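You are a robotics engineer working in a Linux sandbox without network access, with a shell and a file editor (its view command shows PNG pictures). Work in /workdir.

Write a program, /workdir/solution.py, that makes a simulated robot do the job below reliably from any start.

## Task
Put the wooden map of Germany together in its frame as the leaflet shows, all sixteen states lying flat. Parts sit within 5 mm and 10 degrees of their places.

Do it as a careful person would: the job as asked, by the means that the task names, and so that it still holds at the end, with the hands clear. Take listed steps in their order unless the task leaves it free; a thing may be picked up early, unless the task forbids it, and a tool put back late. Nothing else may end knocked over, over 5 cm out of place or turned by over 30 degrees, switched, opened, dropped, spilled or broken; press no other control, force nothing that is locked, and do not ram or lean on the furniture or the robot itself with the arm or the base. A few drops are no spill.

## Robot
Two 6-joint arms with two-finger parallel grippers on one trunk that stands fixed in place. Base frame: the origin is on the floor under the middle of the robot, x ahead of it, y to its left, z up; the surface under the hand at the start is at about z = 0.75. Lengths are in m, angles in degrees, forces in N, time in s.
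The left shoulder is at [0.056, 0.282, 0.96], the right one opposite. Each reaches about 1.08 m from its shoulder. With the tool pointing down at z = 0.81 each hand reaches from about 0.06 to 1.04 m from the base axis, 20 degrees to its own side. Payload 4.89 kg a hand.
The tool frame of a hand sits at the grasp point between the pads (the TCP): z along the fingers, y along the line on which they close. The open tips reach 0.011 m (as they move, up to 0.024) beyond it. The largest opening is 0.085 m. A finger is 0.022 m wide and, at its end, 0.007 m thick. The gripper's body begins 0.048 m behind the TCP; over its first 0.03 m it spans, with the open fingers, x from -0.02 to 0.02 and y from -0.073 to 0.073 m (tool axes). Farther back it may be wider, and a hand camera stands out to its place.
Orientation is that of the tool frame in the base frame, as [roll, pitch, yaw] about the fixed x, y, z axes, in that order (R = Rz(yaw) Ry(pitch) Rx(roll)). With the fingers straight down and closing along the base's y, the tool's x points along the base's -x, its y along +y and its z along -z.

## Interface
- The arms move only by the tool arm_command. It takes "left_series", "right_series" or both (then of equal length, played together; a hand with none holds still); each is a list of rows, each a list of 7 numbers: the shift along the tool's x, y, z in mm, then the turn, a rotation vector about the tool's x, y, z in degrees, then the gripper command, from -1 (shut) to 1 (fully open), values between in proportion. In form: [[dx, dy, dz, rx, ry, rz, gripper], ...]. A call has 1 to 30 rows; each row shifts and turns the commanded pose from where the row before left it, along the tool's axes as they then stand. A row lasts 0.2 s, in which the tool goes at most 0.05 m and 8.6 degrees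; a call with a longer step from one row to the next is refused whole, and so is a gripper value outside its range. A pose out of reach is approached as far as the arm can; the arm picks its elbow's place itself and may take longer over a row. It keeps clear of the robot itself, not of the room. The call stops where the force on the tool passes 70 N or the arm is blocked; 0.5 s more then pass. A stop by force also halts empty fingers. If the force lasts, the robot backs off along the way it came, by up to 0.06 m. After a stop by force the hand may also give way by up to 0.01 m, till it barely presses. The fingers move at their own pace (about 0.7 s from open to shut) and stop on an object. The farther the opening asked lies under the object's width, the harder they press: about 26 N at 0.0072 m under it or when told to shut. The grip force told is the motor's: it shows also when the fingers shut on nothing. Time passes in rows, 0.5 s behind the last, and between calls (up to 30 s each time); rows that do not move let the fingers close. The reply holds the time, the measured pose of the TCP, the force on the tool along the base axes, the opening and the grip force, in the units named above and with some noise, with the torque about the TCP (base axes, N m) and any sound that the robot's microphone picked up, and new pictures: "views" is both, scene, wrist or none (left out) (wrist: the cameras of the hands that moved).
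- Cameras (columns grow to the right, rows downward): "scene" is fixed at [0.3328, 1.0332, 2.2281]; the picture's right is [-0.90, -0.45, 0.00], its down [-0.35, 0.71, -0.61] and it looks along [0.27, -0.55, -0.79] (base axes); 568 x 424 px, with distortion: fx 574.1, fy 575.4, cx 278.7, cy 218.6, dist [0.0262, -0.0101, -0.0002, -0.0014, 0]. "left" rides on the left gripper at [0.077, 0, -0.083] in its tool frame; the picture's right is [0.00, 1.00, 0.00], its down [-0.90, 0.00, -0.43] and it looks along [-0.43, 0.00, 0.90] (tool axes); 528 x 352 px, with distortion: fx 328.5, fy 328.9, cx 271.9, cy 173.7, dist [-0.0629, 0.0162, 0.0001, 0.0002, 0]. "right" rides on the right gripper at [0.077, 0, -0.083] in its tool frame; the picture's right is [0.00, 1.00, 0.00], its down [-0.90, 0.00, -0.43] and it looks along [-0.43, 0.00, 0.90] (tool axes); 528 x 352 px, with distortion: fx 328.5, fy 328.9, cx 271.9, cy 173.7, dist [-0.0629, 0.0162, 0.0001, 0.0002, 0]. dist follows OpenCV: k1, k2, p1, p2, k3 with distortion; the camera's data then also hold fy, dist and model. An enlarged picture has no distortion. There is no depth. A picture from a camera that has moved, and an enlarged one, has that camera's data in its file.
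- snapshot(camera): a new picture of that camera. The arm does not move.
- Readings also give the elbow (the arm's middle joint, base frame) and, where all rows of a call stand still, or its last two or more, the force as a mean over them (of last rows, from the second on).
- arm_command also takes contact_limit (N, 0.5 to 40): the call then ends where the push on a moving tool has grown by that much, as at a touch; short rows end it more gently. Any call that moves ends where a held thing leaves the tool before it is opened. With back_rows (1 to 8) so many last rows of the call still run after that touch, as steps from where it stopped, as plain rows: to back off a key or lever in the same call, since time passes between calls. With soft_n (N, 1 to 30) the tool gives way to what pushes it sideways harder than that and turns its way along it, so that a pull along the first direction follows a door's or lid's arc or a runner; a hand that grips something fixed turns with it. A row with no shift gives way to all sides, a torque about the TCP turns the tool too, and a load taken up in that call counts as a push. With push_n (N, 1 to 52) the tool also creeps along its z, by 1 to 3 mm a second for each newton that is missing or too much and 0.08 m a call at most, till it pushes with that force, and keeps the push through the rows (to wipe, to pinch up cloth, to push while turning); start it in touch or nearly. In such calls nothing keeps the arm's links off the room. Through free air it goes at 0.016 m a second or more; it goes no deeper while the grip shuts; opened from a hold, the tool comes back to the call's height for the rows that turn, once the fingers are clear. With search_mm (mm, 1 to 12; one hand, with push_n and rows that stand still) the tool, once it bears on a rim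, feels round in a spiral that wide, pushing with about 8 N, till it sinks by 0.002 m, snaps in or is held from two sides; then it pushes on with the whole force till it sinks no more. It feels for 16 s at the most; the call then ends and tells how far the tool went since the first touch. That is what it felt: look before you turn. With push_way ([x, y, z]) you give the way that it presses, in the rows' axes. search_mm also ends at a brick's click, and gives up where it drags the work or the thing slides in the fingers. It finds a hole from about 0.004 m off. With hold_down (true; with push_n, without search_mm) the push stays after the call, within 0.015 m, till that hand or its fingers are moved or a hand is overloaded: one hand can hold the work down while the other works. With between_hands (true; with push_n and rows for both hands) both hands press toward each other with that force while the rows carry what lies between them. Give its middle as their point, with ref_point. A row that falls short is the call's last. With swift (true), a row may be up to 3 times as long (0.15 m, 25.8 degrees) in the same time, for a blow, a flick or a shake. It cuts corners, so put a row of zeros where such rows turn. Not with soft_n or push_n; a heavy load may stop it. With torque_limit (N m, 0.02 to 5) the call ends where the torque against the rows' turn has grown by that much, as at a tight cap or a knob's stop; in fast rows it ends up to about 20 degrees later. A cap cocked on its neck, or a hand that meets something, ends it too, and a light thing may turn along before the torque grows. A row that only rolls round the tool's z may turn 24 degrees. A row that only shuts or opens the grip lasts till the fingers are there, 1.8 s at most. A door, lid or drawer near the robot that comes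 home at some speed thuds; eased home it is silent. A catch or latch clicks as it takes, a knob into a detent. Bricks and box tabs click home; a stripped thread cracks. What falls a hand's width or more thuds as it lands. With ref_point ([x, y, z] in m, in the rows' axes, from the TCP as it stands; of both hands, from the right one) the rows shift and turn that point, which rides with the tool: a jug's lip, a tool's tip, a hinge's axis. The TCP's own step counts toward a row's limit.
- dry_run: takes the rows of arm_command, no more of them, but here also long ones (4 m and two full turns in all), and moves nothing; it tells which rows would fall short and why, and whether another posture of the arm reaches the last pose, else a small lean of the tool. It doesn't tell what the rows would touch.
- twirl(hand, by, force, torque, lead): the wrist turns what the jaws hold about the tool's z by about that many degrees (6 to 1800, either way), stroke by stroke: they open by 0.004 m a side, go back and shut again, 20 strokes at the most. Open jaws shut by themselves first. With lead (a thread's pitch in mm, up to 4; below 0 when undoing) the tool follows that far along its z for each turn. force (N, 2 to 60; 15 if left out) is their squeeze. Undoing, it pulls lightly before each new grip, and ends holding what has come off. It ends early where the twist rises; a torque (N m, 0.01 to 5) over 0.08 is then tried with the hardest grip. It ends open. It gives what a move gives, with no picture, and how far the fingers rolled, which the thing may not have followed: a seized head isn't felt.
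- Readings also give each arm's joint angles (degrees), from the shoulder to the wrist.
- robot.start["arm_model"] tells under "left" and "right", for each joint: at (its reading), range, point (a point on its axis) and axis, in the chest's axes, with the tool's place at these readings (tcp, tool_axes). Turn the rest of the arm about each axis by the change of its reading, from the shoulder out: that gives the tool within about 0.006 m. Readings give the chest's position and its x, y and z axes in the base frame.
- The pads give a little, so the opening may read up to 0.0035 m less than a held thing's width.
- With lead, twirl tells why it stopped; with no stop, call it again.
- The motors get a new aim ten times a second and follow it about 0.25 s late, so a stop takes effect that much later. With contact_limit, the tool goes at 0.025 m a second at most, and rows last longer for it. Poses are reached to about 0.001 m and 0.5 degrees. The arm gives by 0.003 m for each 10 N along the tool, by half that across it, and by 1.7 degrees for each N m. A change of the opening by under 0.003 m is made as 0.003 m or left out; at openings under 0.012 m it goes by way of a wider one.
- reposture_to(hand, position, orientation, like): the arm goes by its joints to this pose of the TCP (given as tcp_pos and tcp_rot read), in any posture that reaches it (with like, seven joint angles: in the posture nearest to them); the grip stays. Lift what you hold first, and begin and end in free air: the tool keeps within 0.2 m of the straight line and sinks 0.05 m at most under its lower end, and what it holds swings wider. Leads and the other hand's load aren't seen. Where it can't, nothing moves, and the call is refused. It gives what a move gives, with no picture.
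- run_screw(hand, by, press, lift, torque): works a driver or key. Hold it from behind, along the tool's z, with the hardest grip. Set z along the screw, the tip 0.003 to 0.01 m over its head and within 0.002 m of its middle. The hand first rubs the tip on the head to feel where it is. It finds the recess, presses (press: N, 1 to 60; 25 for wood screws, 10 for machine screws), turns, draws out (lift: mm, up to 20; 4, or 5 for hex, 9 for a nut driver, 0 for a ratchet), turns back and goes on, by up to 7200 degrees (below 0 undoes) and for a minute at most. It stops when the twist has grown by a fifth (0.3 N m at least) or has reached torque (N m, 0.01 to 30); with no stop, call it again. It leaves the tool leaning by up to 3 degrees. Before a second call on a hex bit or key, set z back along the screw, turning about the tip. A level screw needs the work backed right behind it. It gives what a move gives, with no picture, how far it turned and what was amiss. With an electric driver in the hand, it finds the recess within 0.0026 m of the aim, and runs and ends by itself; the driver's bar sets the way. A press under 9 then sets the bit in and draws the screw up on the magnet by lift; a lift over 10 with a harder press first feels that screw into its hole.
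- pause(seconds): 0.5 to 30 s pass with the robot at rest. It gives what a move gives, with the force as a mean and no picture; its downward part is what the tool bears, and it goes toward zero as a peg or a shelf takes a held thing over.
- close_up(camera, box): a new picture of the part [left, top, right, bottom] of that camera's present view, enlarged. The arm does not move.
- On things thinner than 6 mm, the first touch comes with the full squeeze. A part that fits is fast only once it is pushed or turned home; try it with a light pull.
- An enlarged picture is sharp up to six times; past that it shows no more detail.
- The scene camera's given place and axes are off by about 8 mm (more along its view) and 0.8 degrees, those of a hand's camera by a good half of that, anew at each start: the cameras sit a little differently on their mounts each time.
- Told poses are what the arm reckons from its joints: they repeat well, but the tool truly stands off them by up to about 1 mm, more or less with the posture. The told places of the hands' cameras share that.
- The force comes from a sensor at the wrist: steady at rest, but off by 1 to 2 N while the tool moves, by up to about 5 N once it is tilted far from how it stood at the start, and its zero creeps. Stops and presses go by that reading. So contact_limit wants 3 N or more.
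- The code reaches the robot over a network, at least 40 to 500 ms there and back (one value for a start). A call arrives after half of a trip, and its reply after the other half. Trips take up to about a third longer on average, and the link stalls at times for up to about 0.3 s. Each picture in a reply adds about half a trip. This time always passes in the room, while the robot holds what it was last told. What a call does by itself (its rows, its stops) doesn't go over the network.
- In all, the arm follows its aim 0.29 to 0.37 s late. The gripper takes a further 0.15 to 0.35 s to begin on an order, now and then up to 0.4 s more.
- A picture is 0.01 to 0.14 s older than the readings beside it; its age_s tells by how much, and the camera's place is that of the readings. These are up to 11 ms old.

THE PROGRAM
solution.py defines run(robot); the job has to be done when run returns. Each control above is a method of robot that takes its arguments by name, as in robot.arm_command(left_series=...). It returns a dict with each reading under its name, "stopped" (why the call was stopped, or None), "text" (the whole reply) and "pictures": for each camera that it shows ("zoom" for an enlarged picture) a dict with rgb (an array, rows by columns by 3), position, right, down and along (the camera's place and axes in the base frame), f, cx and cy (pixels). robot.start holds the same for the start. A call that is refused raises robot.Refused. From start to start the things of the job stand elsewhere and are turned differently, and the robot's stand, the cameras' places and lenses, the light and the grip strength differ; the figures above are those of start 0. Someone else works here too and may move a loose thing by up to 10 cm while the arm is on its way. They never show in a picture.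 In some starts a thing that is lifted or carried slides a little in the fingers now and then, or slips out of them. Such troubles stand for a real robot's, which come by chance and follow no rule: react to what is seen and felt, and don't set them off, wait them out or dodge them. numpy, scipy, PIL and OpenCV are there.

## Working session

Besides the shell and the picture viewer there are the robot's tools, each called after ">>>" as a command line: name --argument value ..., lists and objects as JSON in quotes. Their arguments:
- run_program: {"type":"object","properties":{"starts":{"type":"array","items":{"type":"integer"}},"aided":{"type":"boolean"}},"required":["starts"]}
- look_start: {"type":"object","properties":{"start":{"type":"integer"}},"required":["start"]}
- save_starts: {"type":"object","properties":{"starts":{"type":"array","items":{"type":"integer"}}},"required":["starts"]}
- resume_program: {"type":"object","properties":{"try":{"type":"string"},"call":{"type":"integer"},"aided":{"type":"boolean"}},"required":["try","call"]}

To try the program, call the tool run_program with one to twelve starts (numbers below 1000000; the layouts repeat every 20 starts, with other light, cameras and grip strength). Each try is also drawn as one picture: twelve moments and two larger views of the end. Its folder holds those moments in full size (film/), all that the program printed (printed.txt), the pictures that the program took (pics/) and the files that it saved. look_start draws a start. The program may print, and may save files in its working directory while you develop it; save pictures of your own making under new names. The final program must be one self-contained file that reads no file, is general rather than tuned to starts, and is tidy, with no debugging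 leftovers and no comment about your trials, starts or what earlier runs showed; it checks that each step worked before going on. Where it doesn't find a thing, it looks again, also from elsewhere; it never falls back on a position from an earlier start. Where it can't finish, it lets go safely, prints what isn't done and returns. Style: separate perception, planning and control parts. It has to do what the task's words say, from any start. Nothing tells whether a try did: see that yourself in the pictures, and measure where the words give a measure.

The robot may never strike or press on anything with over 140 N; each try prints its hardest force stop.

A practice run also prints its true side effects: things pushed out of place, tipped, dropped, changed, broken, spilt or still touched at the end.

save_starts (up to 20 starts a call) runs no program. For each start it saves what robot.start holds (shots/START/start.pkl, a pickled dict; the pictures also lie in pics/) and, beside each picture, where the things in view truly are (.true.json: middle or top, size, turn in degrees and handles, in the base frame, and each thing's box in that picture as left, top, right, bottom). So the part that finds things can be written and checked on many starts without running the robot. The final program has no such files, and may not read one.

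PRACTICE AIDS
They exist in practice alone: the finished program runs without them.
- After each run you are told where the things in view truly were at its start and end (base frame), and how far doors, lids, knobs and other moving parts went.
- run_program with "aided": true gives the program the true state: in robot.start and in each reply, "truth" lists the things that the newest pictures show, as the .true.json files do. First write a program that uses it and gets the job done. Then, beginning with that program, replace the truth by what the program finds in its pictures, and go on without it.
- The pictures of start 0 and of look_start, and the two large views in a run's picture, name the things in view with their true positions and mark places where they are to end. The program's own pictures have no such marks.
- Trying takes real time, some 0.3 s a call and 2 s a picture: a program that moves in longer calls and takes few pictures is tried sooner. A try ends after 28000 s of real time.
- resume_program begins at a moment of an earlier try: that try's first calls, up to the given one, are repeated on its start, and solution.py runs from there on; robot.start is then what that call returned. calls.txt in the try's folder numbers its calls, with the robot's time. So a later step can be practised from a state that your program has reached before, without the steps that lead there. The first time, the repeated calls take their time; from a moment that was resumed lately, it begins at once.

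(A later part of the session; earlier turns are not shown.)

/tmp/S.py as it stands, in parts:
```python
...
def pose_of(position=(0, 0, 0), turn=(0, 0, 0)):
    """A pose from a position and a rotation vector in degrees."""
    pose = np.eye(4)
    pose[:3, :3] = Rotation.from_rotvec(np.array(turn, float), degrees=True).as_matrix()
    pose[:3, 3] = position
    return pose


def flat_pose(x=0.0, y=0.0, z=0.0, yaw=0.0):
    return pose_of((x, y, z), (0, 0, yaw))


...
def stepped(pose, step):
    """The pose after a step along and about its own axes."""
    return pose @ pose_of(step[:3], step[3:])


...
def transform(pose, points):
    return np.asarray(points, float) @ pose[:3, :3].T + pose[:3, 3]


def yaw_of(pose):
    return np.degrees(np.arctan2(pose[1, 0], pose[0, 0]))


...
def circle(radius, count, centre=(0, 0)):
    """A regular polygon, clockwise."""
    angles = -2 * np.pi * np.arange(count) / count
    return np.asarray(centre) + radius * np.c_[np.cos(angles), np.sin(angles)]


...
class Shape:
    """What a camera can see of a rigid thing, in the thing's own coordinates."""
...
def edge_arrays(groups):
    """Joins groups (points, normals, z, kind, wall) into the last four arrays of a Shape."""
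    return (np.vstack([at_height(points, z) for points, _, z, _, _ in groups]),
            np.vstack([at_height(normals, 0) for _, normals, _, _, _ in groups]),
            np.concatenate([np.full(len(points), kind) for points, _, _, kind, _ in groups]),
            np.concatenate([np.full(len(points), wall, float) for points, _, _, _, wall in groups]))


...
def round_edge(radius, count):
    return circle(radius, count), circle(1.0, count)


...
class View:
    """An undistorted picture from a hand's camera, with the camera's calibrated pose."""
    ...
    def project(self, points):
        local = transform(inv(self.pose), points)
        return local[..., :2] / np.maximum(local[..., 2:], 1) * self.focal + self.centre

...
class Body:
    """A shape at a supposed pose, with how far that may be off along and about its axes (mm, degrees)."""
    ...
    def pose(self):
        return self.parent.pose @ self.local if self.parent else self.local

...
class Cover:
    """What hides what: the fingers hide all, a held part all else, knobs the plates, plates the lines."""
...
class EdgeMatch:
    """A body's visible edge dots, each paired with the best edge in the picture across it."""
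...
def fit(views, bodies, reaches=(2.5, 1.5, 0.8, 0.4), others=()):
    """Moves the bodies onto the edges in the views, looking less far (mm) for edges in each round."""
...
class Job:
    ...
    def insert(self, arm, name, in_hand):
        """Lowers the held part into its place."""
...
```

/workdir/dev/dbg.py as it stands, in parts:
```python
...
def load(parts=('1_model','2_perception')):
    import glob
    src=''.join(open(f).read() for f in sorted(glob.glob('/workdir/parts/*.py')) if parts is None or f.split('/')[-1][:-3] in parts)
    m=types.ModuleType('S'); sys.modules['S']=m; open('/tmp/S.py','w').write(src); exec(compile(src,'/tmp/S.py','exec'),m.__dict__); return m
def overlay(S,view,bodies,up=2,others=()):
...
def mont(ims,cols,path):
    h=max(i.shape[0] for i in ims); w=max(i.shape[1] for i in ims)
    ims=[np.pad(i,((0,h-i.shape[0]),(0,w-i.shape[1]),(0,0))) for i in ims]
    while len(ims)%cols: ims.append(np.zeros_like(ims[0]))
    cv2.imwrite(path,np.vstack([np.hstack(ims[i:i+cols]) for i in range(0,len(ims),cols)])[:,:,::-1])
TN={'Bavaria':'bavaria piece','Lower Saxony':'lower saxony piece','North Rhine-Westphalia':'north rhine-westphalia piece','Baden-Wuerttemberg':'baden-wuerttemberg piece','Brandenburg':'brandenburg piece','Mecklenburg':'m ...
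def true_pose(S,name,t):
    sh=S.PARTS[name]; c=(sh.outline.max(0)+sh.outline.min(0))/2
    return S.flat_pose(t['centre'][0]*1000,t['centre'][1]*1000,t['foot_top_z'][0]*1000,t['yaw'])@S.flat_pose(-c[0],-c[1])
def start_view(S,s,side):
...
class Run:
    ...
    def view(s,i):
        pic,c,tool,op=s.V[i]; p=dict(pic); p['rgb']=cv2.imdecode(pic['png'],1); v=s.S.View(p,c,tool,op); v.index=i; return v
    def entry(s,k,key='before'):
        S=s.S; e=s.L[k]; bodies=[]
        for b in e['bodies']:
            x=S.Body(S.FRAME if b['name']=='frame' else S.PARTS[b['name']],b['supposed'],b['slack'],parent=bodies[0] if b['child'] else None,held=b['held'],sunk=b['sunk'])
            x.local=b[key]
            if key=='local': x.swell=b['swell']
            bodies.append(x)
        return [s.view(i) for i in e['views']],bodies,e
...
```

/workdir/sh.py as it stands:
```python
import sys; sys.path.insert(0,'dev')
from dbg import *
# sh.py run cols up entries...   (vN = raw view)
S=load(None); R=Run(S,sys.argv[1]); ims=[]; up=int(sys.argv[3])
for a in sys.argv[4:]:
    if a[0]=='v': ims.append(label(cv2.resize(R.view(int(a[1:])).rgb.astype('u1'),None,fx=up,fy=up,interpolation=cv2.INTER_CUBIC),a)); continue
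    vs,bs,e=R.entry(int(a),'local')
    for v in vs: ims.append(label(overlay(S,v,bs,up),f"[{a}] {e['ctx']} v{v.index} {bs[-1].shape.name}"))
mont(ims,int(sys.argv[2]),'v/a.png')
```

View /workdir/v/a.png

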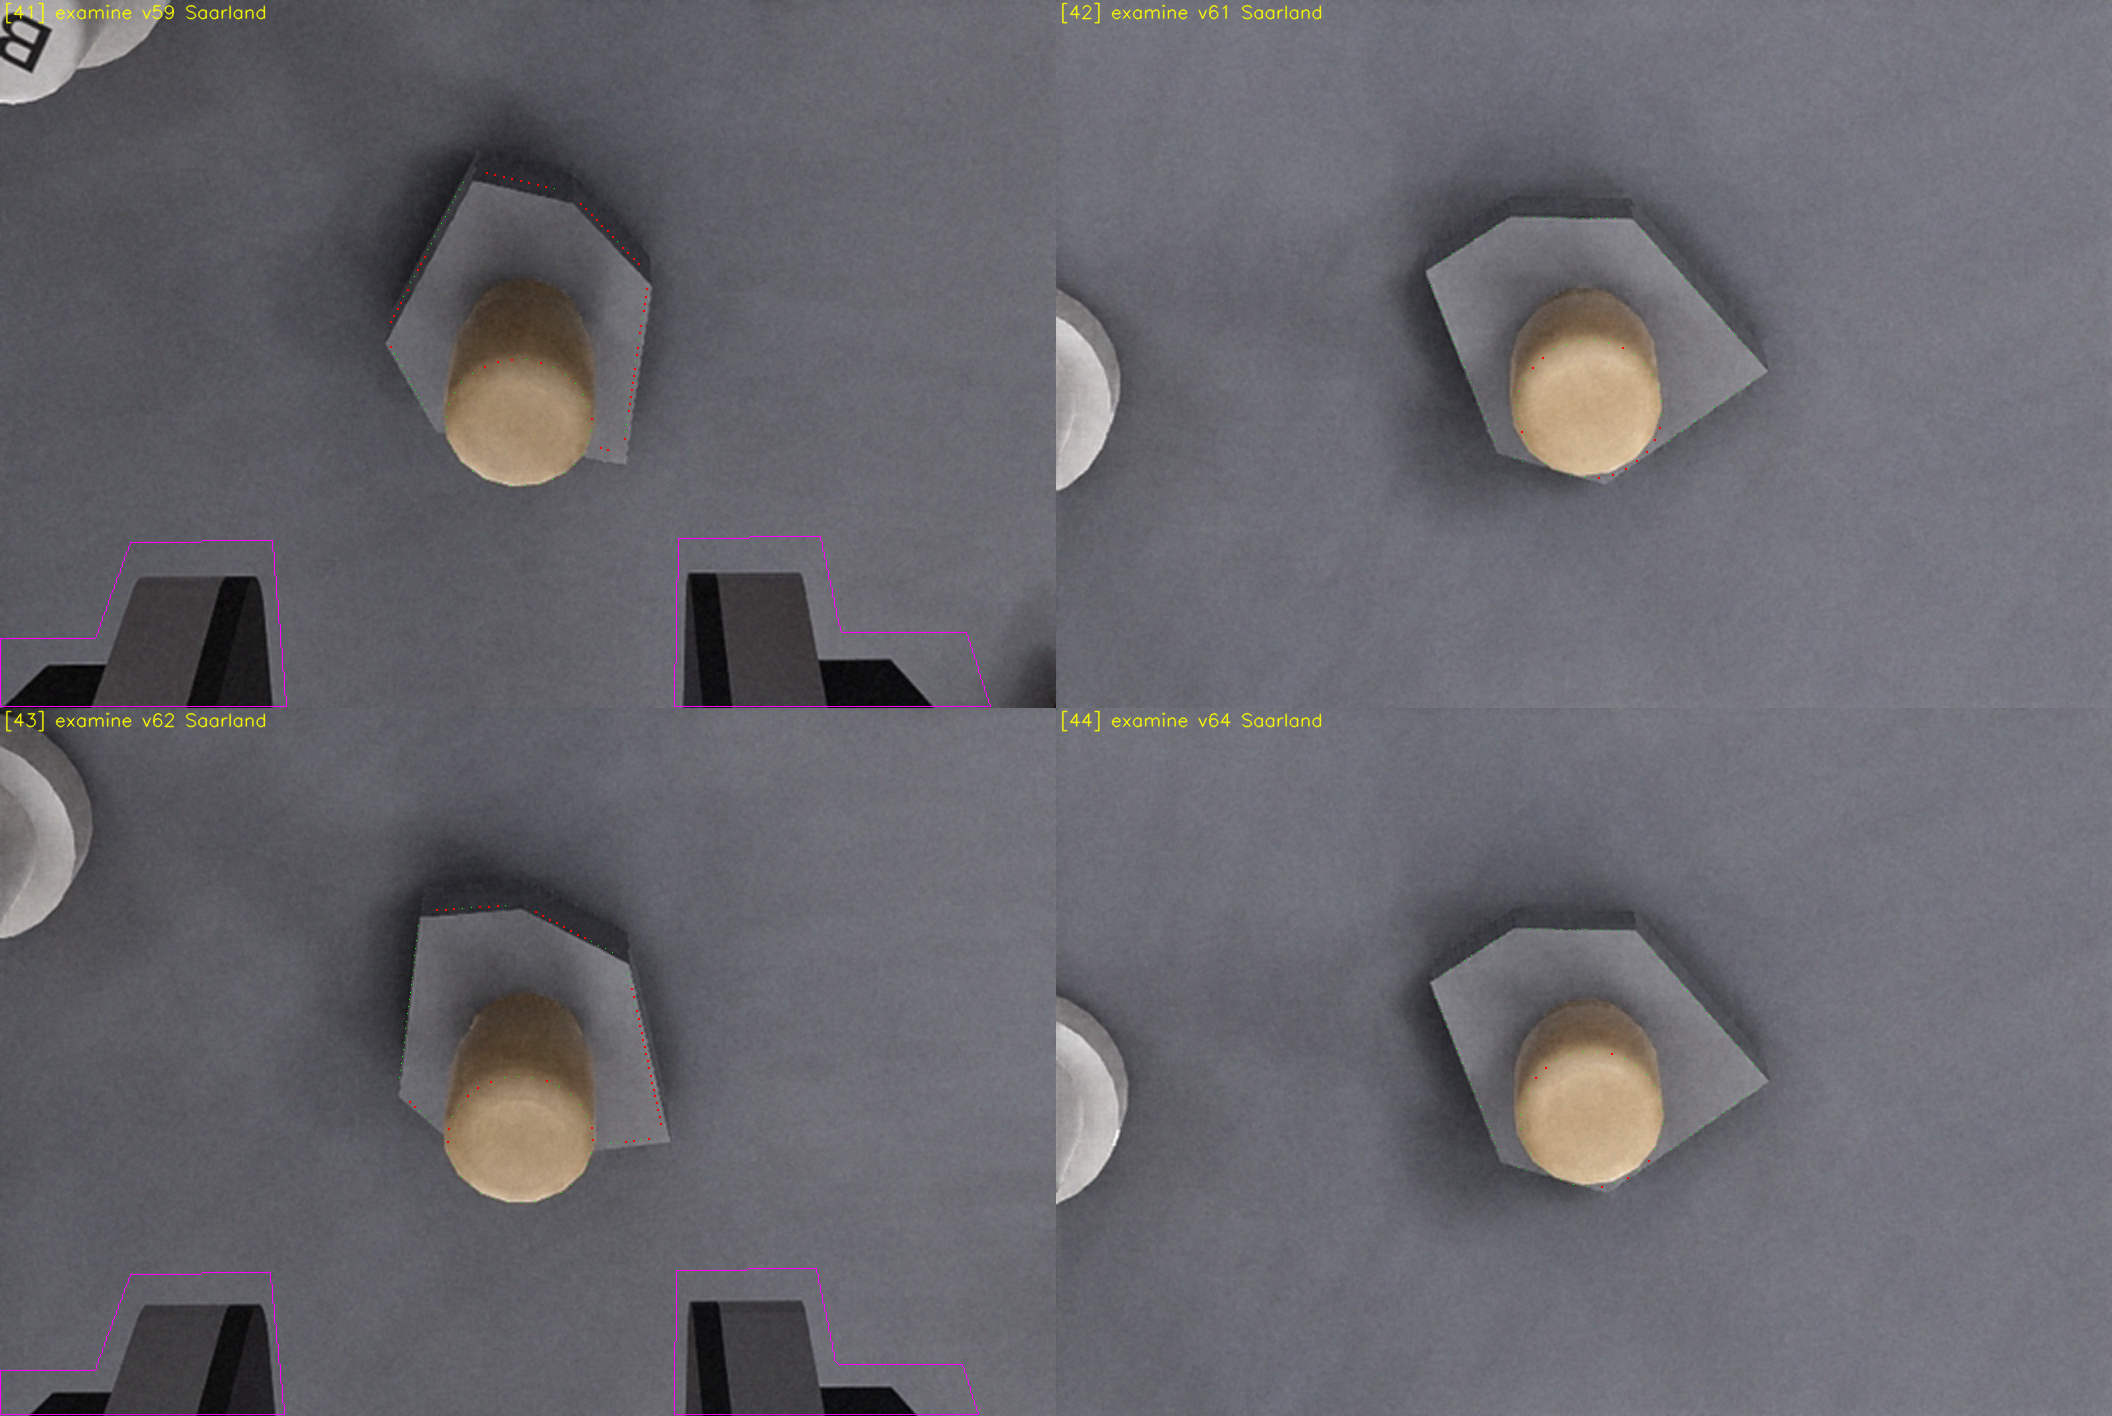

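```bash
cd /workdir && grep -v nudge runs/006_start3/dev.txt | cut -c1-200 | sed -n '260,420p' | grep -v "recognise" | grep -v "examine v... Berlin" | head -60; python3 sh.py 006 3 1 73 74 75 77 79; cat t9.py | head -60
```

```text
== Bremen right cost 0.0 tilt 0 heading -9->20 direct True t=1402.4 cpu=67
  [108] examine v261 Bremen sup 0.51/130 sw -0.13 moved [26.06, -2.72, -55.19, 6.35, 3.98, -2.4] cred 0.51 at [731.3, -382.9, 694.3] -1.3 lean 8.0
  [109] examine v263 Bremen sup 0.86/128 sw 0.04 moved [0.98, 0.2, 0.25, 0.25, -0.66, 0.98] cred 0.86 at [704.3, -378.4, 753.5] 1.0 lean 0.6
  !! take: it was not where it had been t=1410.5
== Bremen right cost 0.0 tilt 0 heading -9->20 direct True t=1410.5 cpu=67
  [110] examine v264 Bremen sup 0.91/128 sw 0.02 moved [0.69, -0.11, -1.45, 0.03, 0.0, 3.91] cred 0.91 at [705.0, -378.5, 752.0] 4.9 lean 0.6
  took, opening 12.0
  [111] sight v265 Bremen sup 0.89/97 sw -0.25 moved [0.88, -0.14, -1.26, 0.09, 1.86, 0.98] | off [-2.44, 1.4, 36.23, -1.82, 1.19, 120.67] | frame 0.80/308 [-0.4, 0.2, -0.7, 0.0, -0.1, 0.0] nb 0.9 0.9
  [112] sight v267 Bremen sup 0.90/96 sw -0.14 moved [0.37, -0.12, -0.46, -0.12, 0.81, -0.0] | off [0.5, 1.62, 7.38, -0.89, 0.08, 120.66] | frame 0.72/178 [-0.0, -0.1, 0.3, 0.0, 0.0, 0.0] nb 0.9 0.8 0
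    felt down: 3.01
  [113] sight v269 Bremen sup 0.90/96 sw -0.18 moved [0.27, -0.03, -0.27, 0.14, 0.24, 0.01] | off [0.23, 0.65, 7.97, -0.12, -0.0, 120.7] | frame 0.71/177 [-0.1, 0.1, -0.1, -0.0, 0.0, -0.0] nb 0.9 0.9 
    felt down: 2.87
  [114] sight v271 Bremen sup 0.87/95 sw -0.23 moved [-0.14, 0.11, -0.16, 0.21, 0.71, 0.0] | off [-0.01, -0.11, 8.88, -0.72, 0.66, 120.71] | frame 0.71/185 [0.1, -0.0, 0.0, 0.0, -0.0, -0.0] nb 0.9 0.9
    felt down: 2.63
  [115] sight v273 Bremen sup 0.94/96 sw -0.17 moved [-0.14, -0.13, 0.13, 0.09, -0.38, 0.0] | off [-0.3, 1.3, 9.08, 0.78, 0.12, 120.66] | frame 0.68/180 [-0.1, -0.0, 0.0, 0.0, -0.0, -0.0] nb 0.9 0.8 0
    felt down: 2.76
  [116] sight v275 Bremen sup 0.91/99 sw -0.15 moved [-0.12, -0.33, -0.07, -0.01, 0.68, 0.0] | off [-0.11, 0.64, 9.13, -0.64, -0.18, 120.78] | frame 0.68/180 [0.2, -0.2, -0.1, 0.0, 0.0, 0.0] nb 0.9 0.
    felt down: 2.95
  [117] examine v278 Bremen sup 0.73/124 sw 0.07 moved [-6.8, -0.3, 24.25, 0.63, -12.6, 0.36] cred 0.73 at [738.0, 97.4, 778.8] 0.3 lean 12.6
== Bremen left cost 0.0 tilt 0 heading 20->-40 direct True t=1542.2 cpu=70
  [118] examine v279 Bremen sup 0.69/131 sw -0.06 moved [5.65, 2.11, -15.13, 5.92, 14.02, -4.32] cred 0.69 at [746.8, 99.7, 765.3] -3.1 lean 7.1
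  !! take: the fingers missed the knob t=1553.4
== Bremen left cost 0.0 tilt 0 heading -23->-20 direct True t=1557.8 cpu=70
  [119] examine v280 Bremen sup 0.68/130 sw 0.01 moved [0.4, -0.78, -4.1, -0.05, -0.82, -0.79] cred 0.68 at [747.1, 99.4, 761.1] -4.0 lean 6.9
  took, opening 12.0
  [120] sight v281 Bremen sup 0.50/100 sw 0.11 moved [-8.65, 3.58, 15.05, -4.82, -7.48, 0.11] | off [-5.14, -10.36, 50.92, 2.05, -9.29, 89.74] | frame 0.84/221 [0.6, 0.6, 0.1, -0.1, -0.1, 0.1] nb 0.9 
  [121] examine v284 Bremen sup 0.59/128 sw -0.04 moved [-1.66, 3.59, -1.33, 0.1, 0.22, -0.49] cred 0.59 at [742.7, 102.2, 752.4] -0.5 lean 0.2
  [122] examine v285 Bremen sup 0.68/128 sw 0.08 moved [-0.83, 1.22, 1.41, 2.89, -0.49, 1.53] cred 0.68 at [756.2, 96.4, 754.3] 1.5 lean 3.0
  [123] examine v286 Bremen sup 0.73/129 sw 0.04 moved [-3.35, 1.37, 9.77, 5.33, 1.91, 2.95] cred 0.73 at [743.4, 98.7, 762.7] 3.0 lean 5.7
== Bremen left cost 0.0 tilt 0 heading 3->-30 direct True t=1588.2 cpu=71
  [124] examine v287 Bremen sup 0.75/130 sw -0.06 moved [-0.35, -0.01, -0.07, 2.21, 3.15, 0.34] cred 0.75 at [743.0, 98.6, 762.6] 3.7 lean 9.1
  took, opening 12.0
  [125] sight v288 Bremen sup 0.63/102 sw 0.10 moved [-4.48, -0.11, 4.79, 0.16, 14.08, -0.03] | off [-1.73, -4.2, 42.38, -7.11, 12.52, 59.32] | frame 0.74/225 [0.1, -0.2, -0.3, -0.0, 0.0, 0.0] nb 0.9 
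  [126] sight v290 Bremen sup 0.69/94 sw -0.06 moved [4.43, -1.97, -0.11, -4.66, -10.35, -0.02] | off [4.03, 3.5, 12.62, 1.14, -11.87, 59.24] | frame 0.69/212 [0.0, 0.2, 0.4, 0.0, -0.2, 0.1] nb 0.8 0.
  [127] examine v293 Bremen sup 0.70/131 sw -0.00 moved [-2.78, -0.27, -0.16, 0.11, 8.02, 1.49] cred 0.70 at [749.5, 93.4, 752.8] 1.5 lean 8.0
== Bremen left cost 0.0 tilt 0 heading -18->-20 direct True t=1622.6 cpu=72
  [128] examine v294 Bremen sup 0.68/134 sw 0.04 moved [-3.02, 3.19, -3.45, 17.7, 21.35, -4.37] cred 0.68 at [745.9, 96.5, 749.9] 0.5 lean 34.2
  !! take: stopped in row 5 (left hand): the force on the tool changed by as much as was asked; the commanded pose now lies on the row's line, as far along as the tool got t=1630.8
== Bremen left cost 1.4 tilt 12 heading -26->-20 direct True t=1634.8 cpu=73
  [129] examine v295 Bremen sup 0.74/134 sw -0.07 moved [14.95, -4.99, -18.87, 10.57, 5.64, 0.0] cred 0.74 at [749.2, 97.5, 725.5] 3.2 lean 44.6
  !! take: the arm fell short t=1642.1
== Bremen right cost 3.8 tilt 12 heading 16->30 direct True t=1646.4 cpu=73
  [130] examine v296 Bremen sup 0.45/84 sw -0.01 moved [1.07, 0.66, -0.29, -0.06, -0.01, 0.08] cred 0.01 at [750.1, 98.3, 725.0] 3.2 lean 44.5
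  [131] examine v298 Bremen sup 0.65/130 sw 0.06 moved [-3.56, -0.52, 4.92, -0.6, 2.39, 0.22] cred 0.65 at [742.6, 96.3, 757.6] 0.2 lean 2.4
  [132] examine v299 Bremen sup 0.75/124 sw 0.07 moved [-3.07, -0.48, 17.17, -2.88, -9.91, 0.03] cred 0.75 at [739.1, 98.3, 770.4] 0.3 lean 10.3
  !! take: it was not where it had been t=1670.3
== Hamburg right cost 2.3 tilt 0 heading -5->30 direct True t=1670.3 cpu=73
  [133] examine v300 Hamburg sup 0.84/130 sw 0.03 moved [0.6, 1.61, 1.41, 0.13, 0.22, 2.24] cred 0.84 at [694.0, -326.4, 752.4] -2.5 lean 0.4
  took, opening 12.0
  [134] sight v301 Hamburg sup 0.92/98 sw -0.22 moved [1.54, 0.08, -1.81, 0.24, 2.17, 1.04] | off [-1.0, -0.7, 33.22, -2.6, 1.1, 121.14] | frame 0.74/324 [-1.3, -0.7, 0.6, -0.2, 0.1, -0.1] nb 0.9 0.9 
  [135] sight v303 Hamburg sup 0.91/102 sw -0.22 moved [-0.15, 0.16, -0.53, -0.17, 0.26, -0.0] | off [0.27, -0.63, 7.8, -0.14, -0.23, 121.12] | frame 0.71/216 [0.2, -0.1, 0.0, 0.0, 0.1, 0.0] nb 0.9 0.
    felt down: 2.50
  [136] sight v305 Hamburg sup 0.92/99 sw -0.17 moved [0.11, -0.17, -0.26, -0.03, 0.38, -0.0] | off [-0.06, -0.43, 8.32, -0.55, -0.07, 121.11] | frame 0.72/220 [0.0, -0.0, -0.0, -0.0, 0.0, 0.0] nb 0.9
    felt down: 1.74
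  [137] check v307 Hamburg sup 0.52/189 sw -0.16 moved [14.82, -1.07, -31.92, -3.4, 6.2, -0.02] | off [-6.22, 12.7, -31.6, -8.64, 0.05, 120.79] | frame 0.76/384 [0.1, 0.1, -0.3, -0.0, 0.1, 0.1] nb 0.9
  !! check: it does not lie flat in its place t=1740.6
== Hamburg left cost 0.5 tilt 6 heading 2->-30 direct True t=1740.6 cpu=75
  [138] examine v309 Hamburg sup 0.70/131 sw -0.05 moved [1.51, -1.48, -7.34, -0.46, 7.59, 0.08] cred 0.05 at [773.7, 75.3, 719.5] 30.9 lean 14.4
  [139] examine v311 Hamburg sup 0.72/125 sw 0.06 moved [1.35, -0.38, -1.0, -0.05, -2.22, 0.24] cred 0.72 at [760.1, 69.4, 752.7] 0.2 lean 2.1
  !! take: it was not where it had been t=1755.0
import sys; sys.path.insert(0,'dev')
from dbg import *
import copy
S=load(None); np.set_printoptions(suppress=True,linewidth=200,precision=2)
log=pickle.load(open('/workdir/runs/004_start3/log.pkl','rb'))
def only(shape,keep):
    s=copy.copy(shape)
    for a in('points','outward','kind','wall'): setattr(s,a,getattr(shape,a)[keep])
    return s
_,T=start_view(S,3,'left'); ims=[]
for i,n in ((41,'Brandenburg'),(58,'Saarland'),(58,'Schleswig-Holstein'),(91,'Thuringia'),(60,'Berlin'),(93,'Hamburg')):
    l=log[i]; tool=S.pose_of(l[3]*1000); tool[:3,:3]=l[4]
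    corr=S.stepped(np.eye(4),[6.39,-2.54,5.57,-0.22,0.61,0.3] if l[1]=='left' else [2.42,3.86,-8.71,0.45,-0.07,0.18])
    v=S.View(l[2],corr,tool,85); v.fingers[:]=0; sh=S.PARTS[n]
    p=true_pose(S,n,T[TN[n]]) if n in TN else S.flat_pose(691,290.4,754)
    body=S.Body(only(sh,sh.kind==S.BRINK),p,(3,3,3,.1,.1,3)); S.fit([v],[body],(3,2,1.5,1,.6,.4))
    depths=np.arange(4,9.01,0.05)
    P=body.shape.points; N=body.shape.outward; eye=S.transform(S.inv(body.pose),v.pose[:3,3]); d=eye-P; tan=(d*N).sum(1)/d[:,2]; ok=(tan>1.2)&v.shows(v.project(S.transform(body.pose,P-[0,0,7])),v.fingers,4)
    prof=np.stack([v.sample(v.project(S.transform(body.pose,P[ok]-[0,0,z]))[None])[0] for z in depths],1).mean(0)
    g=np.linalg.norm(np.gradient(np.log(prof+10),axis=0),axis=1)
    # knob silhouette: the height, at radius 5, of the far edge; the radius at z=18
    a0=np.arctan2(-eye[1],-eye[0]); zs=np.arange(20,27,0.05)
    pr=v.sample(v.project(S.transform(body.pose,np.c_[np.full(len(zs),5*np.cos(a0)),np.full(len(zs),5*np.sin(a0)),zs]))[None])[0]
    pr=S.ndimage.gaussian_filter1d(pr,2,axis=0); rs=np.arange(4,8,0.03); rr=[]
    for a in(a0+np.pi/2,a0-np.pi/2):
        q=S.ndimage.gaussian_filter1d(v.sample(v.project(S.transform(body.pose,np.c_[rs*np.cos(a),rs*np.sin(a),np.full(len(rs),19)]))[None])[0],3,axis=0); rr.append(rs[np.linalg.norm(np.gradient(q,axis=0),axis=1).argmax()])
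    print(n,'sup',round(body.support,2),(body.pose-p)[:3,3],'wall',depths[g.argmax()].round(2),'knob far z at r5',zs[np.linalg.norm(np.gradient(pr,axis=0),axis=1).argmax()].round(2),'r',np.round(rr,2),'tan',round(np.hypot(*eye[:2])/(eye[2]-23),2)); print('   ',prof.mean(1)[20:70:3].round())
```

View /workdir/v/a.png

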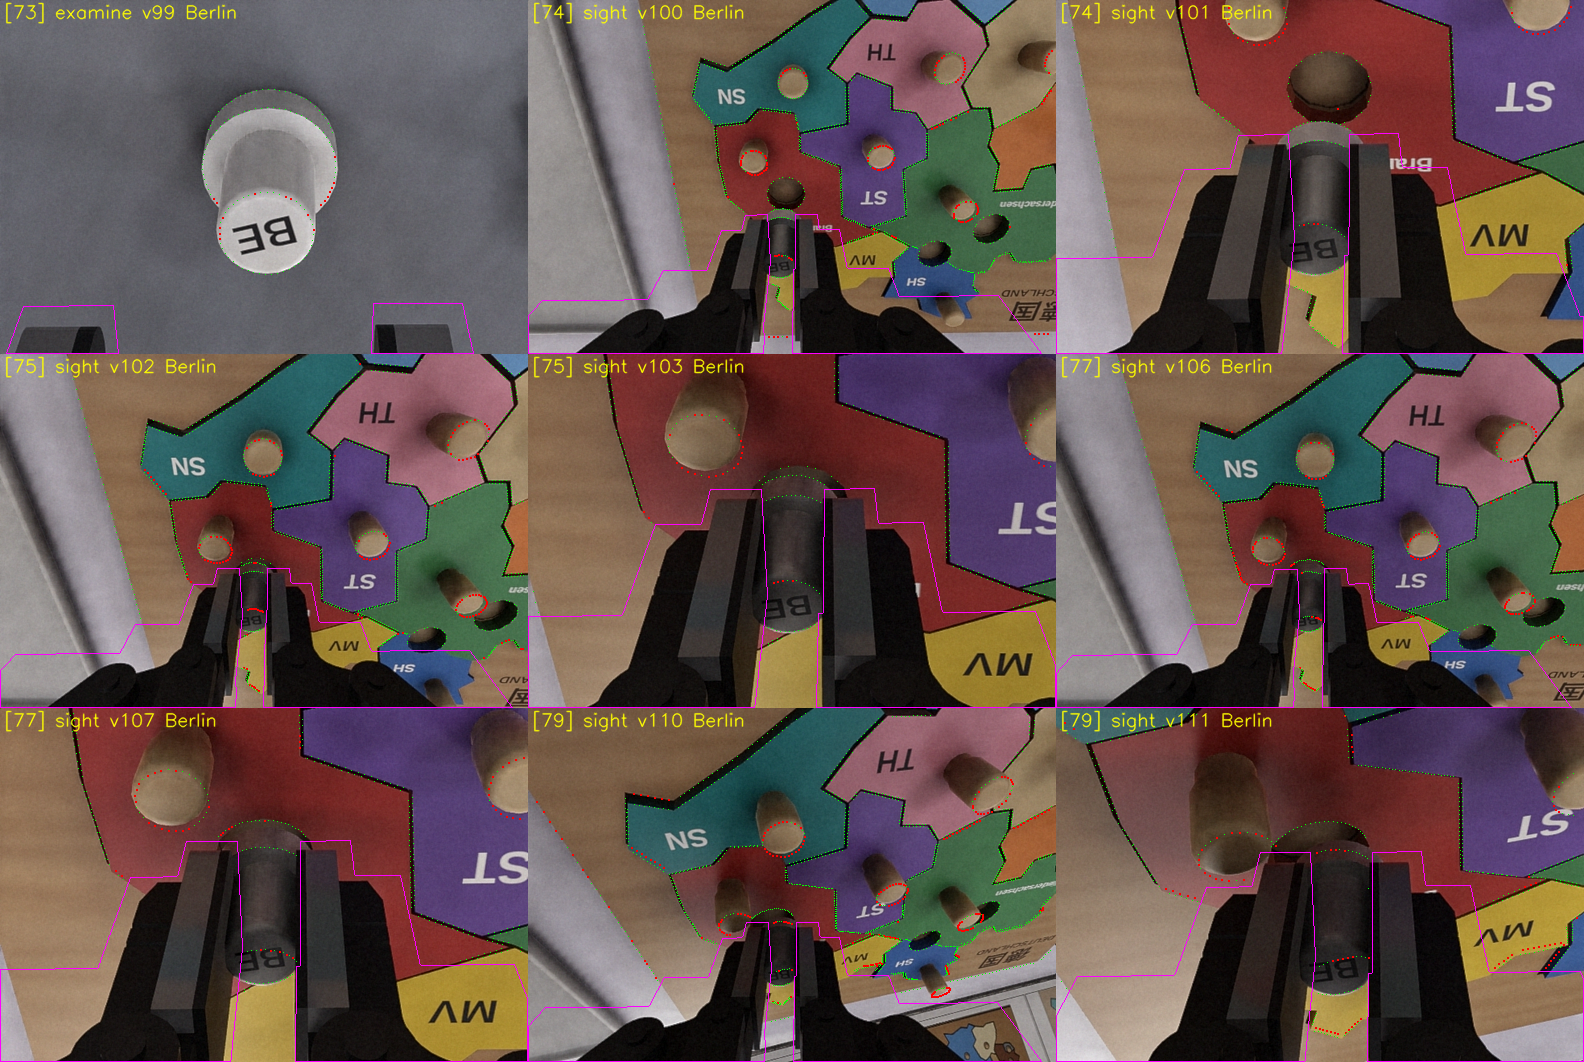

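```bash
cd /workdir && cat > t10.py <<'EOF'
import sys; sys.path.insert(0,'dev')
from dbg import *
S=load(None); np.set_printoptions(suppress=True,linewidth=200,precision=2)
R=Run(S,'006')
log=pickle.load(open('/workdir/runs/004_start3/log.pkl','rb'))
def v004(i):
    l=log[i]; tool=S.pose_of(l[3]*1000); tool[:3,:3]=l[4]
    corr=S.stepped(np.eye(4),[6.39,-2.54,5.57,-0.22,0.61,0.3] if l[1]=='left' else [2.42,3.86,-8.71,0.45,-0.07,0.18])
    v=S.View(l[2],corr,tool,85); v.fingers[:]=0; return v
_,T=start_view(S,3,'left')
for n in ('Hamburg','Saarland','Bavaria'): print(T[TN[n]])
def peg(Rr,h,r,H):
    e=S.edge_arrays([(*S.round_edge(Rr,72),h,S.BRINK,-h),(*S.round_edge(Rr,72),0,S.FOOT,h),(*S.round_edge(r,48),H,S.KNOB,-15)])
    return S.Shape('p',S.circle(Rr,24),[],h,np.zeros(3),*e,is_peg=True)
ims=[]
for v,xy in ((R.view(99),(691,290.4)),(R.view(11),(691,290.4)),(v004(60),(691,290.4)),(R.view(300),(693.3,-326.4)),(R.view(18),(693,-326.4)),(v004(93),(693,-326.4)),(R.view(264),(704.3,-378.5))):
    x=np.array([*xy,9,6.3,5.8,23.3])
    for reach in (2,1.5,1,.7,.5,.4,.3):
        sh=peg(*x[2:]); b=S.Body(sh,S.flat_pose(x[0],x[1],754),np.ones(6)); m=S.EdgeMatch(v,b,S.Cover(v,[b]),reach)
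        idx=[np.flatnonzero((np.abs(sh.points-p).sum(1)<1e-9))[0] for p in m.points]
        eye=v.pose[:3,3]-[x[0],x[1],754]; far=(sh.outward[idx][:,:2]@eye[:2]/np.hypot(*eye[:2]))<0.15
        w=np.sqrt(m.weights)*np.where((m.kind==S.KNOB)&~far,0,1)
        def f(y):
            P=peg(*y[2:]).points[idx]+[y[0],y[1],754]
            return w*((m.targets-v.project(P))*m.across).sum(1)
        r=S.least_squares(f,x,loss='cauchy',f_scale=max(.3,reach*m.scale/4)); x=r.x
    print(x,np.median(np.abs(r.fun[w>0])).round(2),'scale',round(m.scale,1),'tan',round(np.hypot(*eye[:2])/eye[2],2))
    b=S.Body(peg(*x[2:]),S.flat_pose(x[0],x[1],754),np.ones(6)); ims.append(overlay(S,v,[b],1))
mont(ims,3,'v/a.png')
EOF
python3 t10.py; grep nudge runs/006_start3/dev.txt | head -30
```

```text
{'name': 'hamburg peg', 'centre': [0.693, -0.326, 0.766], 'size': [0.018, 0.018, 0.024], 'yaw': 57.0, 'tilt': 0, 'foot_top_z': [0.754, 0.778], 'box': [227, 149, 242, 168]}
{'name': 'saarland piece', 'centre': [0.685, 0.341, 0.766], 'size': [0.024, 0.025, 0.024], 'yaw': -72.0, 'tilt': 0, 'foot_top_z': [0.754, 0.778]}
{'name': 'bavaria piece', 'centre': [0.576, 0.303, 0.766], 'size': [0.119, 0.126, 0.024], 'yaw': -21.0, 'tilt': 0, 'foot_top_z': [0.754, 0.778]}
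[690.92 290.63   9.05   6.19   6.02  22.49] 0.09 scale 7.7 tan 0.5
[647.55 343.15   0.27 249.47   0.23 249.74] 1.1 scale 60.7 tan 0.01
[692.86 290.25   9.1    6.29   5.82  23.22] 0.08 scale 5.8 tan 2.1
[ 693.29 -326.19    9.01    6.26    5.99   22.31] 0.11 scale 7.8 tan 0.48
[ 692.79 -326.73    8.98    6.26    5.98   22.42] 0.1 scale 7.4 tan 0.4
[ 694.14 -326.22    8.98    6.34    5.41   23.51] 0.12 scale 5.6 tan 1.9
[ 704.07 -378.39    8.99    6.25    5.9    22.66] 0.12 scale 7.7 tan 0.46
      nudge err [-0.24, -0.78, 0.23] rot [-0.13, 0.07, 0.34] aim [-0.45, 0.19, -0.16] F [-0.4, -0.7, 0.2] op 26.4 z 812.8
      nudge err [0.76, 0.03, 0.1] rot [-0.06, 0.08, -0.15] aim [-0.61, 0.17, -0.18] F [0.4, -0.9, -1.0] op 12.0 z 817.7
      nudge err [-0.94, 0.03, -0.43] rot [-0.08, 0.18, 0.35] aim [0.32, 0.14, 0.26] F [0.0, -0.3, -0.1] op 12.0 z 798.8
      nudge err [0.47, -0.0, -0.19] rot [0.22, 0.12, -0.24] aim [-0.15, 0.14, 0.45] F [0.1, -0.1, 0.0] op 12.0 z 798.8
      nudge err [-0.33, -0.4, 0.71] rot [-0.24, -0.17, 0.26] aim [0.18, 0.54, -0.27] F [-0.1, 0.0, -0.2] op 12.0 z 799.7
      nudge err [0.67, 0.1, -0.29] rot [0.22, 0.12, -0.24] aim [-0.49, 0.44, 0.02] F [-0.5, 0.1, 0.0] op 12.0 z 798.7
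      nudge err [-0.33, -0.2, -0.29] rot [-0.24, -0.17, 0.26] aim [-0.17, 0.64, 0.31] F [0.0, 0.2, -0.2] op 12.0 z 798.7
      nudge err [0.27, 0.2, 0.51] rot [0.12, 0.1, -0.24] aim [-0.44, 0.44, -0.2] F [0.4, -0.6, -0.5] op 12.0 z 799.5
      nudge err [-0.23, -0.3, 0.2] rot [0.12, 0.1, -0.24] aim [-0.21, 0.74, -0.4] F [0.4, 0.3, -0.2] op 12.0 z 798.7
      nudge err [0.27, 0.3, -0.5] rot [-0.24, -0.17, 0.36] aim [-0.49, 0.44, 0.1] F [0.5, -0.2, -0.5] op 12.0 z 797.0
      nudge err [0.47, 0.1, 0.5] rot [0.12, 0.1, -0.14] aim [-0.96, 0.35, -0.4] F [0.1, -0.4, -0.6] op 12.0 z 797.0
      nudge err [-1.03, 0.3, -0.6] rot [0.12, 0.1, -0.14] aim [0.07, 0.05, 0.2] F [0.7, -0.9, -0.4] op 12.0 z 794.9
      nudge err [0.37, 0.2, 0.3] rot [-0.24, -0.17, 0.46] aim [-0.3, -0.15, -0.1] F [0.6, -0.6, -0.2] op 12.0 z 794.8
      nudge err [-0.33, -0.6, -0.1] rot [0.12, 0.1, -0.14] aim [0.02, 0.46, -0.0] F [0.3, -0.1, -0.4] op 12.0 z 793.4
      nudge err [0.47, 0.2, 0.0] rot [0.12, 0.1, -0.14] aim [-0.45, 0.26, -0.0] F [0.0, -0.3, -0.3] op 11.6 z 792.5
      nudge err [-0.03, -0.4, 0.7] rot [-0.13, -0.25, -0.14] aim [-0.42, 0.66, -0.7] F [1.1, 0.4, 2.3] op 11.6 z 792.2
      nudge err [-0.02, 0.11, 0.0] rot [0.19, 0.24, 0.29] aim [0.12, 0.49, -0.02] F [0.3, -0.1, 0.2] op 25.6 z 812.6
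      nudge err [0.1, -0.19, 0.4] rot [-0.26, -0.4, 0.22] aim [-0.15, 0.43, -1.0] F [0.0, -0.4, -0.6] op 12.0 z 818.8
      nudge err [0.1, 0.01, -0.73] rot [0.03, -0.1, -0.28] aim [-0.26, 0.42, -0.26] F [0.5, 0.5, -0.2] op 12.0 z 799.6
      nudge err [0.02, 0.09, -0.38] rot [0.25, 0.36, 0.0] aim [-0.28, 0.33, 0.12] F [0.3, -0.2, -0.5] op 12.0 z 799.6
      nudge err [-0.08, 0.09, 0.0] rot [-0.14, -0.04, 0.0] aim [-0.2, 0.24, 0.12] F [0.2, -0.1, 0.0] op 12.0 z 798.6
      nudge err [-0.08, 0.29, 0.0] rot [-0.14, -0.04, 0.0] aim [-0.11, -0.05, 0.12] F [0.0, 0.3, -0.1] op 12.0 z 797.6
      nudge err [0.52, -0.81, 0.1] rot [-0.14, -0.04, 0.0] aim [-0.63, 0.76, 0.02] F [0.1, -0.2, -0.2] op 12.0 z 796.7
      nudge err [0.12, 0.29, 0.2] rot [0.56, -0.14, 0.0] aim [-0.74, 0.47, -0.18] F [0.0, -0.1, 0.0] op 12.0 z 795.8
      nudge err [-0.08, 0.19, 0.2] rot [-0.14, -0.04, 0.0] aim [-0.66, 0.28, -0.38] F [0.0, -0.1, -0.3] op 12.0 z 794.8
      nudge err [-0.18, 0.19, -0.2] rot [-0.14, -0.04, 0.0] aim [-0.47, 0.09, -0.18] F [0.2, 0.3, -0.3] op 12.0 z 793.4
      nudge err [-0.08, 0.29, 0.3] rot [-0.14, -0.14, 0.01] aim [-0.39, -0.2, -0.48] F [0.0, -0.5, 1.0] op 12.0 z 792.9
      nudge err [-0.08, -0.71, 0.9] rot [0.25, 0.06, 0.0] aim [-0.31, 0.51, -1.38] F [0.4, 0.2, 2.1] op 12.0 z 792.5
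      nudge err [-0.19, 0.1, 0.49] rot [0.17, 0.18, -0.14] aim [0.68, 0.05, -0.63] F [0.4, 0.1, 0.5] op 26.4 z 812.7
      nudge err [0.35, -0.31, -0.1] rot [-0.13, 0.19, -0.15] aim [0.86, 0.27, -0.83] F [0.0, -0.2, -0.3] op 12.0 z 818.3
```

View /workdir/v/a.png

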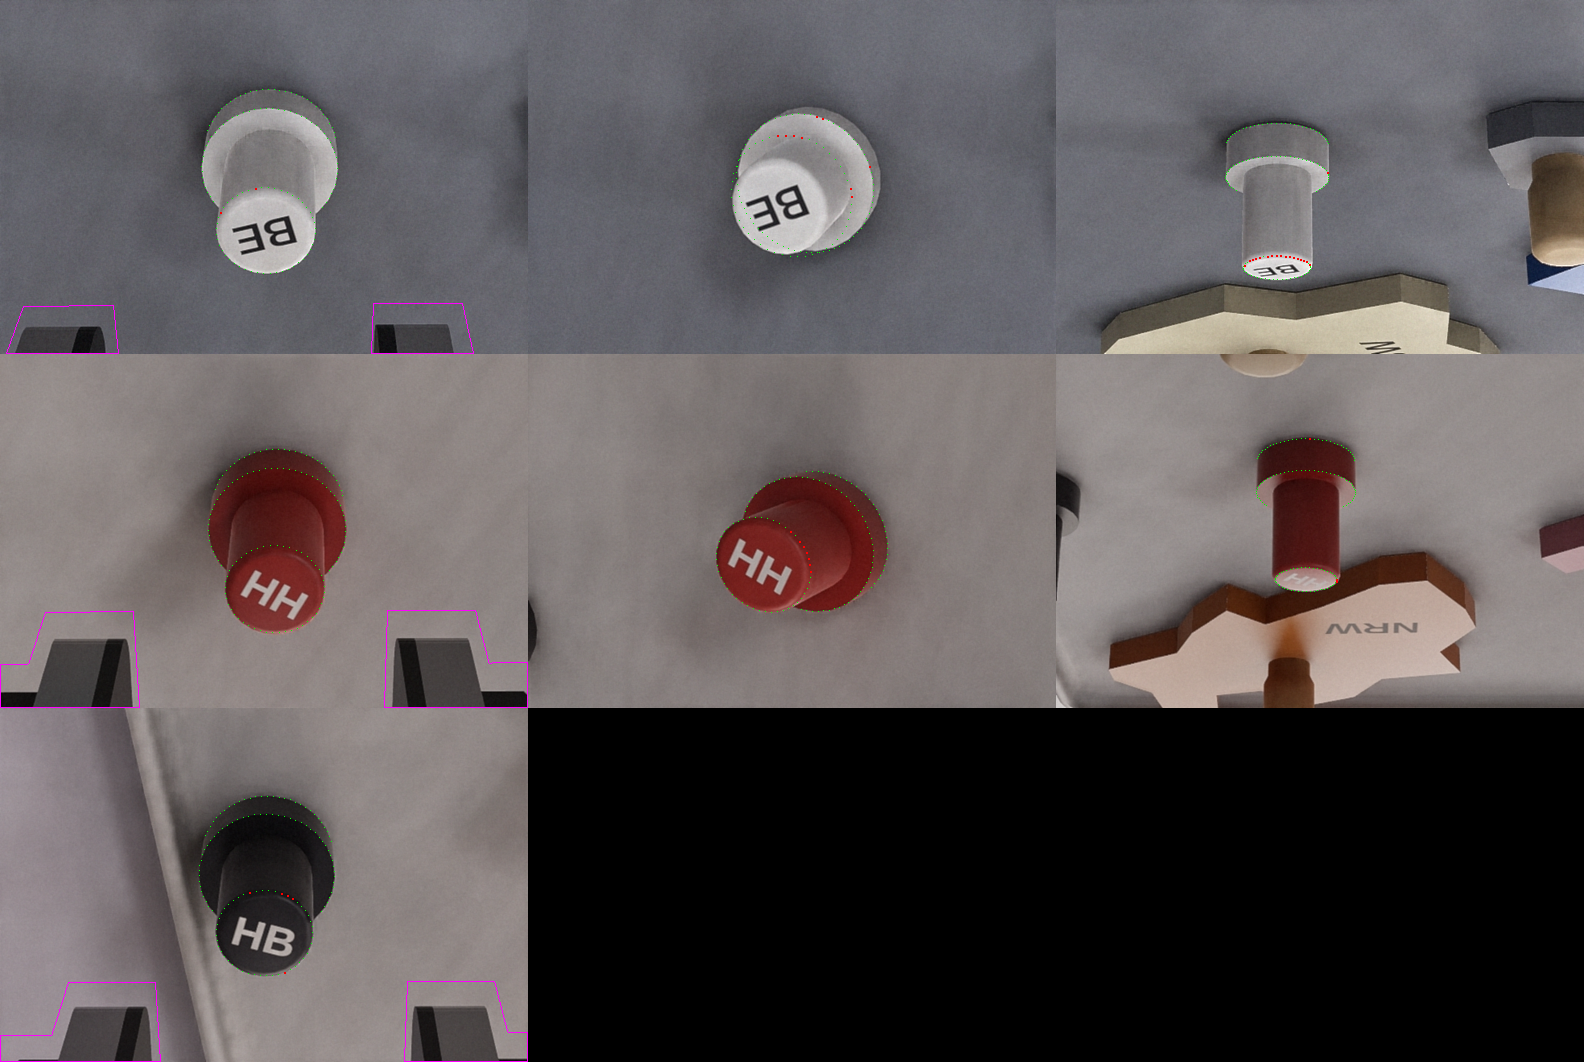

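```bash
cd /workdir && cat > t11.py <<'EOF'
import sys; sys.path.insert(0,'dev')
from dbg import *
import copy
S=load(None); np.set_printoptions(suppress=True,linewidth=200,precision=2)
R=Run(S,'006')
def only(shape,keep):
    s=copy.copy(shape)
    for a in('points','outward','kind','wall'): setattr(s,a,getattr(shape,a)[keep])
    return s
_,T=start_view(S,3,'left')
for k in (7,11,15,19,23,27,31,37,41,43,42,57,61,65,69):
    vs,bs,e=R.entry(k,'local'); b=bs[0]; v=vs[0]; sh=only(b.shape,b.shape.kind==S.BRINK)
    b=S.Body(sh,b.pose,(5,5,3,.05,.05,5)); b.supposed=b.local=S.flat_pose(*b.pose[:3,3],S.yaw_of(b.pose)); S.fit([v],[b],(3,2,1.5,1,.6,.4))
    m=S.EdgeMatch(v,b,S.Cover(v,[b]),.4)
    idx=[np.flatnonzero((np.abs(sh.points-p).sum(1)<1e-9))[0] for p in m.points]; N=sh.outward[idx]
    w=np.sqrt(m.weights)*((m.wall<-1)|(m.wall>3))
    def f(y):
        P=S.transform(S.stepped(b.pose,[*y[:3],0,0,y[3]]),m.points+y[4]*N)
        return w*((m.targets-v.project(P))*m.across).sum(1)
    r=S.least_squares(f,np.zeros(5),loss='cauchy',f_scale=.3); x=r.x
    tp=true_pose(S,sh.name,T[TN[sh.name]])
    print(f"{sh.name[:10]:10} sup {b.support:.2f} scale {m.scale:.1f} z(prior swell) {b.pose[2,3]-tp[2,3]:.2f}  z(free) {b.pose[2,3]+x[2]-tp[2,3]:.2f} offset {x[4]:.3f} mm = {x[4]*m.scale:.2f}px  xy",(b.pose-tp)[:2,3],'res',np.median(np.abs(r.fun[w>0])).round(2))
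EOF
python3 t11.py
```

```text
North Rhin sup 1.00 scale 2.3 z(prior swell) 0.76  z(free) 0.62 offset 0.094 mm = 0.22px  xy [0.68 0.17] res 0.05
Saxony-Anh sup 0.94 scale 2.7 z(prior swell) 0.90  z(free) 0.51 offset 0.147 mm = 0.40px  xy [-0.07  0.39] res 0.09
Brandenbur sup 0.98 scale 1.8 z(prior swell) 0.65  z(free) 0.75 offset 0.125 mm = 0.22px  xy [-0.06 -0.85] res 0.08
Lower Saxo sup 0.93 scale 1.9 z(prior swell) 1.10  z(free) 0.97 offset 0.096 mm = 0.18px  xy [-0.48 -0.83] res 0.08
Mecklenbur sup 1.00 scale 2.4 z(prior swell) 0.72  z(free) 0.96 offset 0.061 mm = 0.15px  xy [0.07 0.31] res 0.06
Schleswig- sup 1.00 scale 2.8 z(prior swell) 1.23  z(free) 1.36 offset 0.008 mm = 0.02px  xy [-0.   -0.49] res 0.07
Bavaria    sup 1.00 scale 1.9 z(prior swell) 0.59  z(free) 0.64 offset 0.114 mm = 0.22px  xy [0.46 0.12] res 0.06
Baden-Wuer sup 1.00 scale 2.3 z(prior swell) 1.31  z(free) 0.67 offset 0.186 mm = 0.43px  xy [-0.47 -0.61] res 0.08
Saarland   sup 1.00 scale 5.9 z(prior swell) 1.17  z(free) -6.42 offset 0.549 mm = 3.22px  xy [ 0.29 -0.06] res 0.09
Saarland   sup 1.00 scale 5.9 z(prior swell) 1.26  z(free) -5.75 offset 0.507 mm = 2.99px  xy [0.06 0.03] res 0.08
Saarland   sup 1.00 scale 6.0 z(prior swell) 1.37  z(free) -10.89 offset 0.543 mm = 3.25px  xy [0.02 0.2 ] res 0.09
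Rhineland- sup 1.00 scale 2.5 z(prior swell) 0.61  z(free) 0.30 offset 0.119 mm = 0.30px  xy [-0.21 -0.53] res 0.09
Hesse      sup 0.97 scale 2.5 z(prior swell) 0.96  z(free) 1.19 offset 0.042 mm = 0.11px  xy [ 0.48 -0.2 ] res 0.13
Thuringia  sup 0.92 scale 3.0 z(prior swell) 1.54  z(free) 1.46 offset 0.009 mm = 0.03px  xy [-0.68  0.1 ] res 0.09
Saxony     sup 0.98 scale 2.8 z(prior swell) 0.98  z(free) 0.67 offset 0.112 mm = 0.32px  xy [-0.04 -0.41] res 0.14
```

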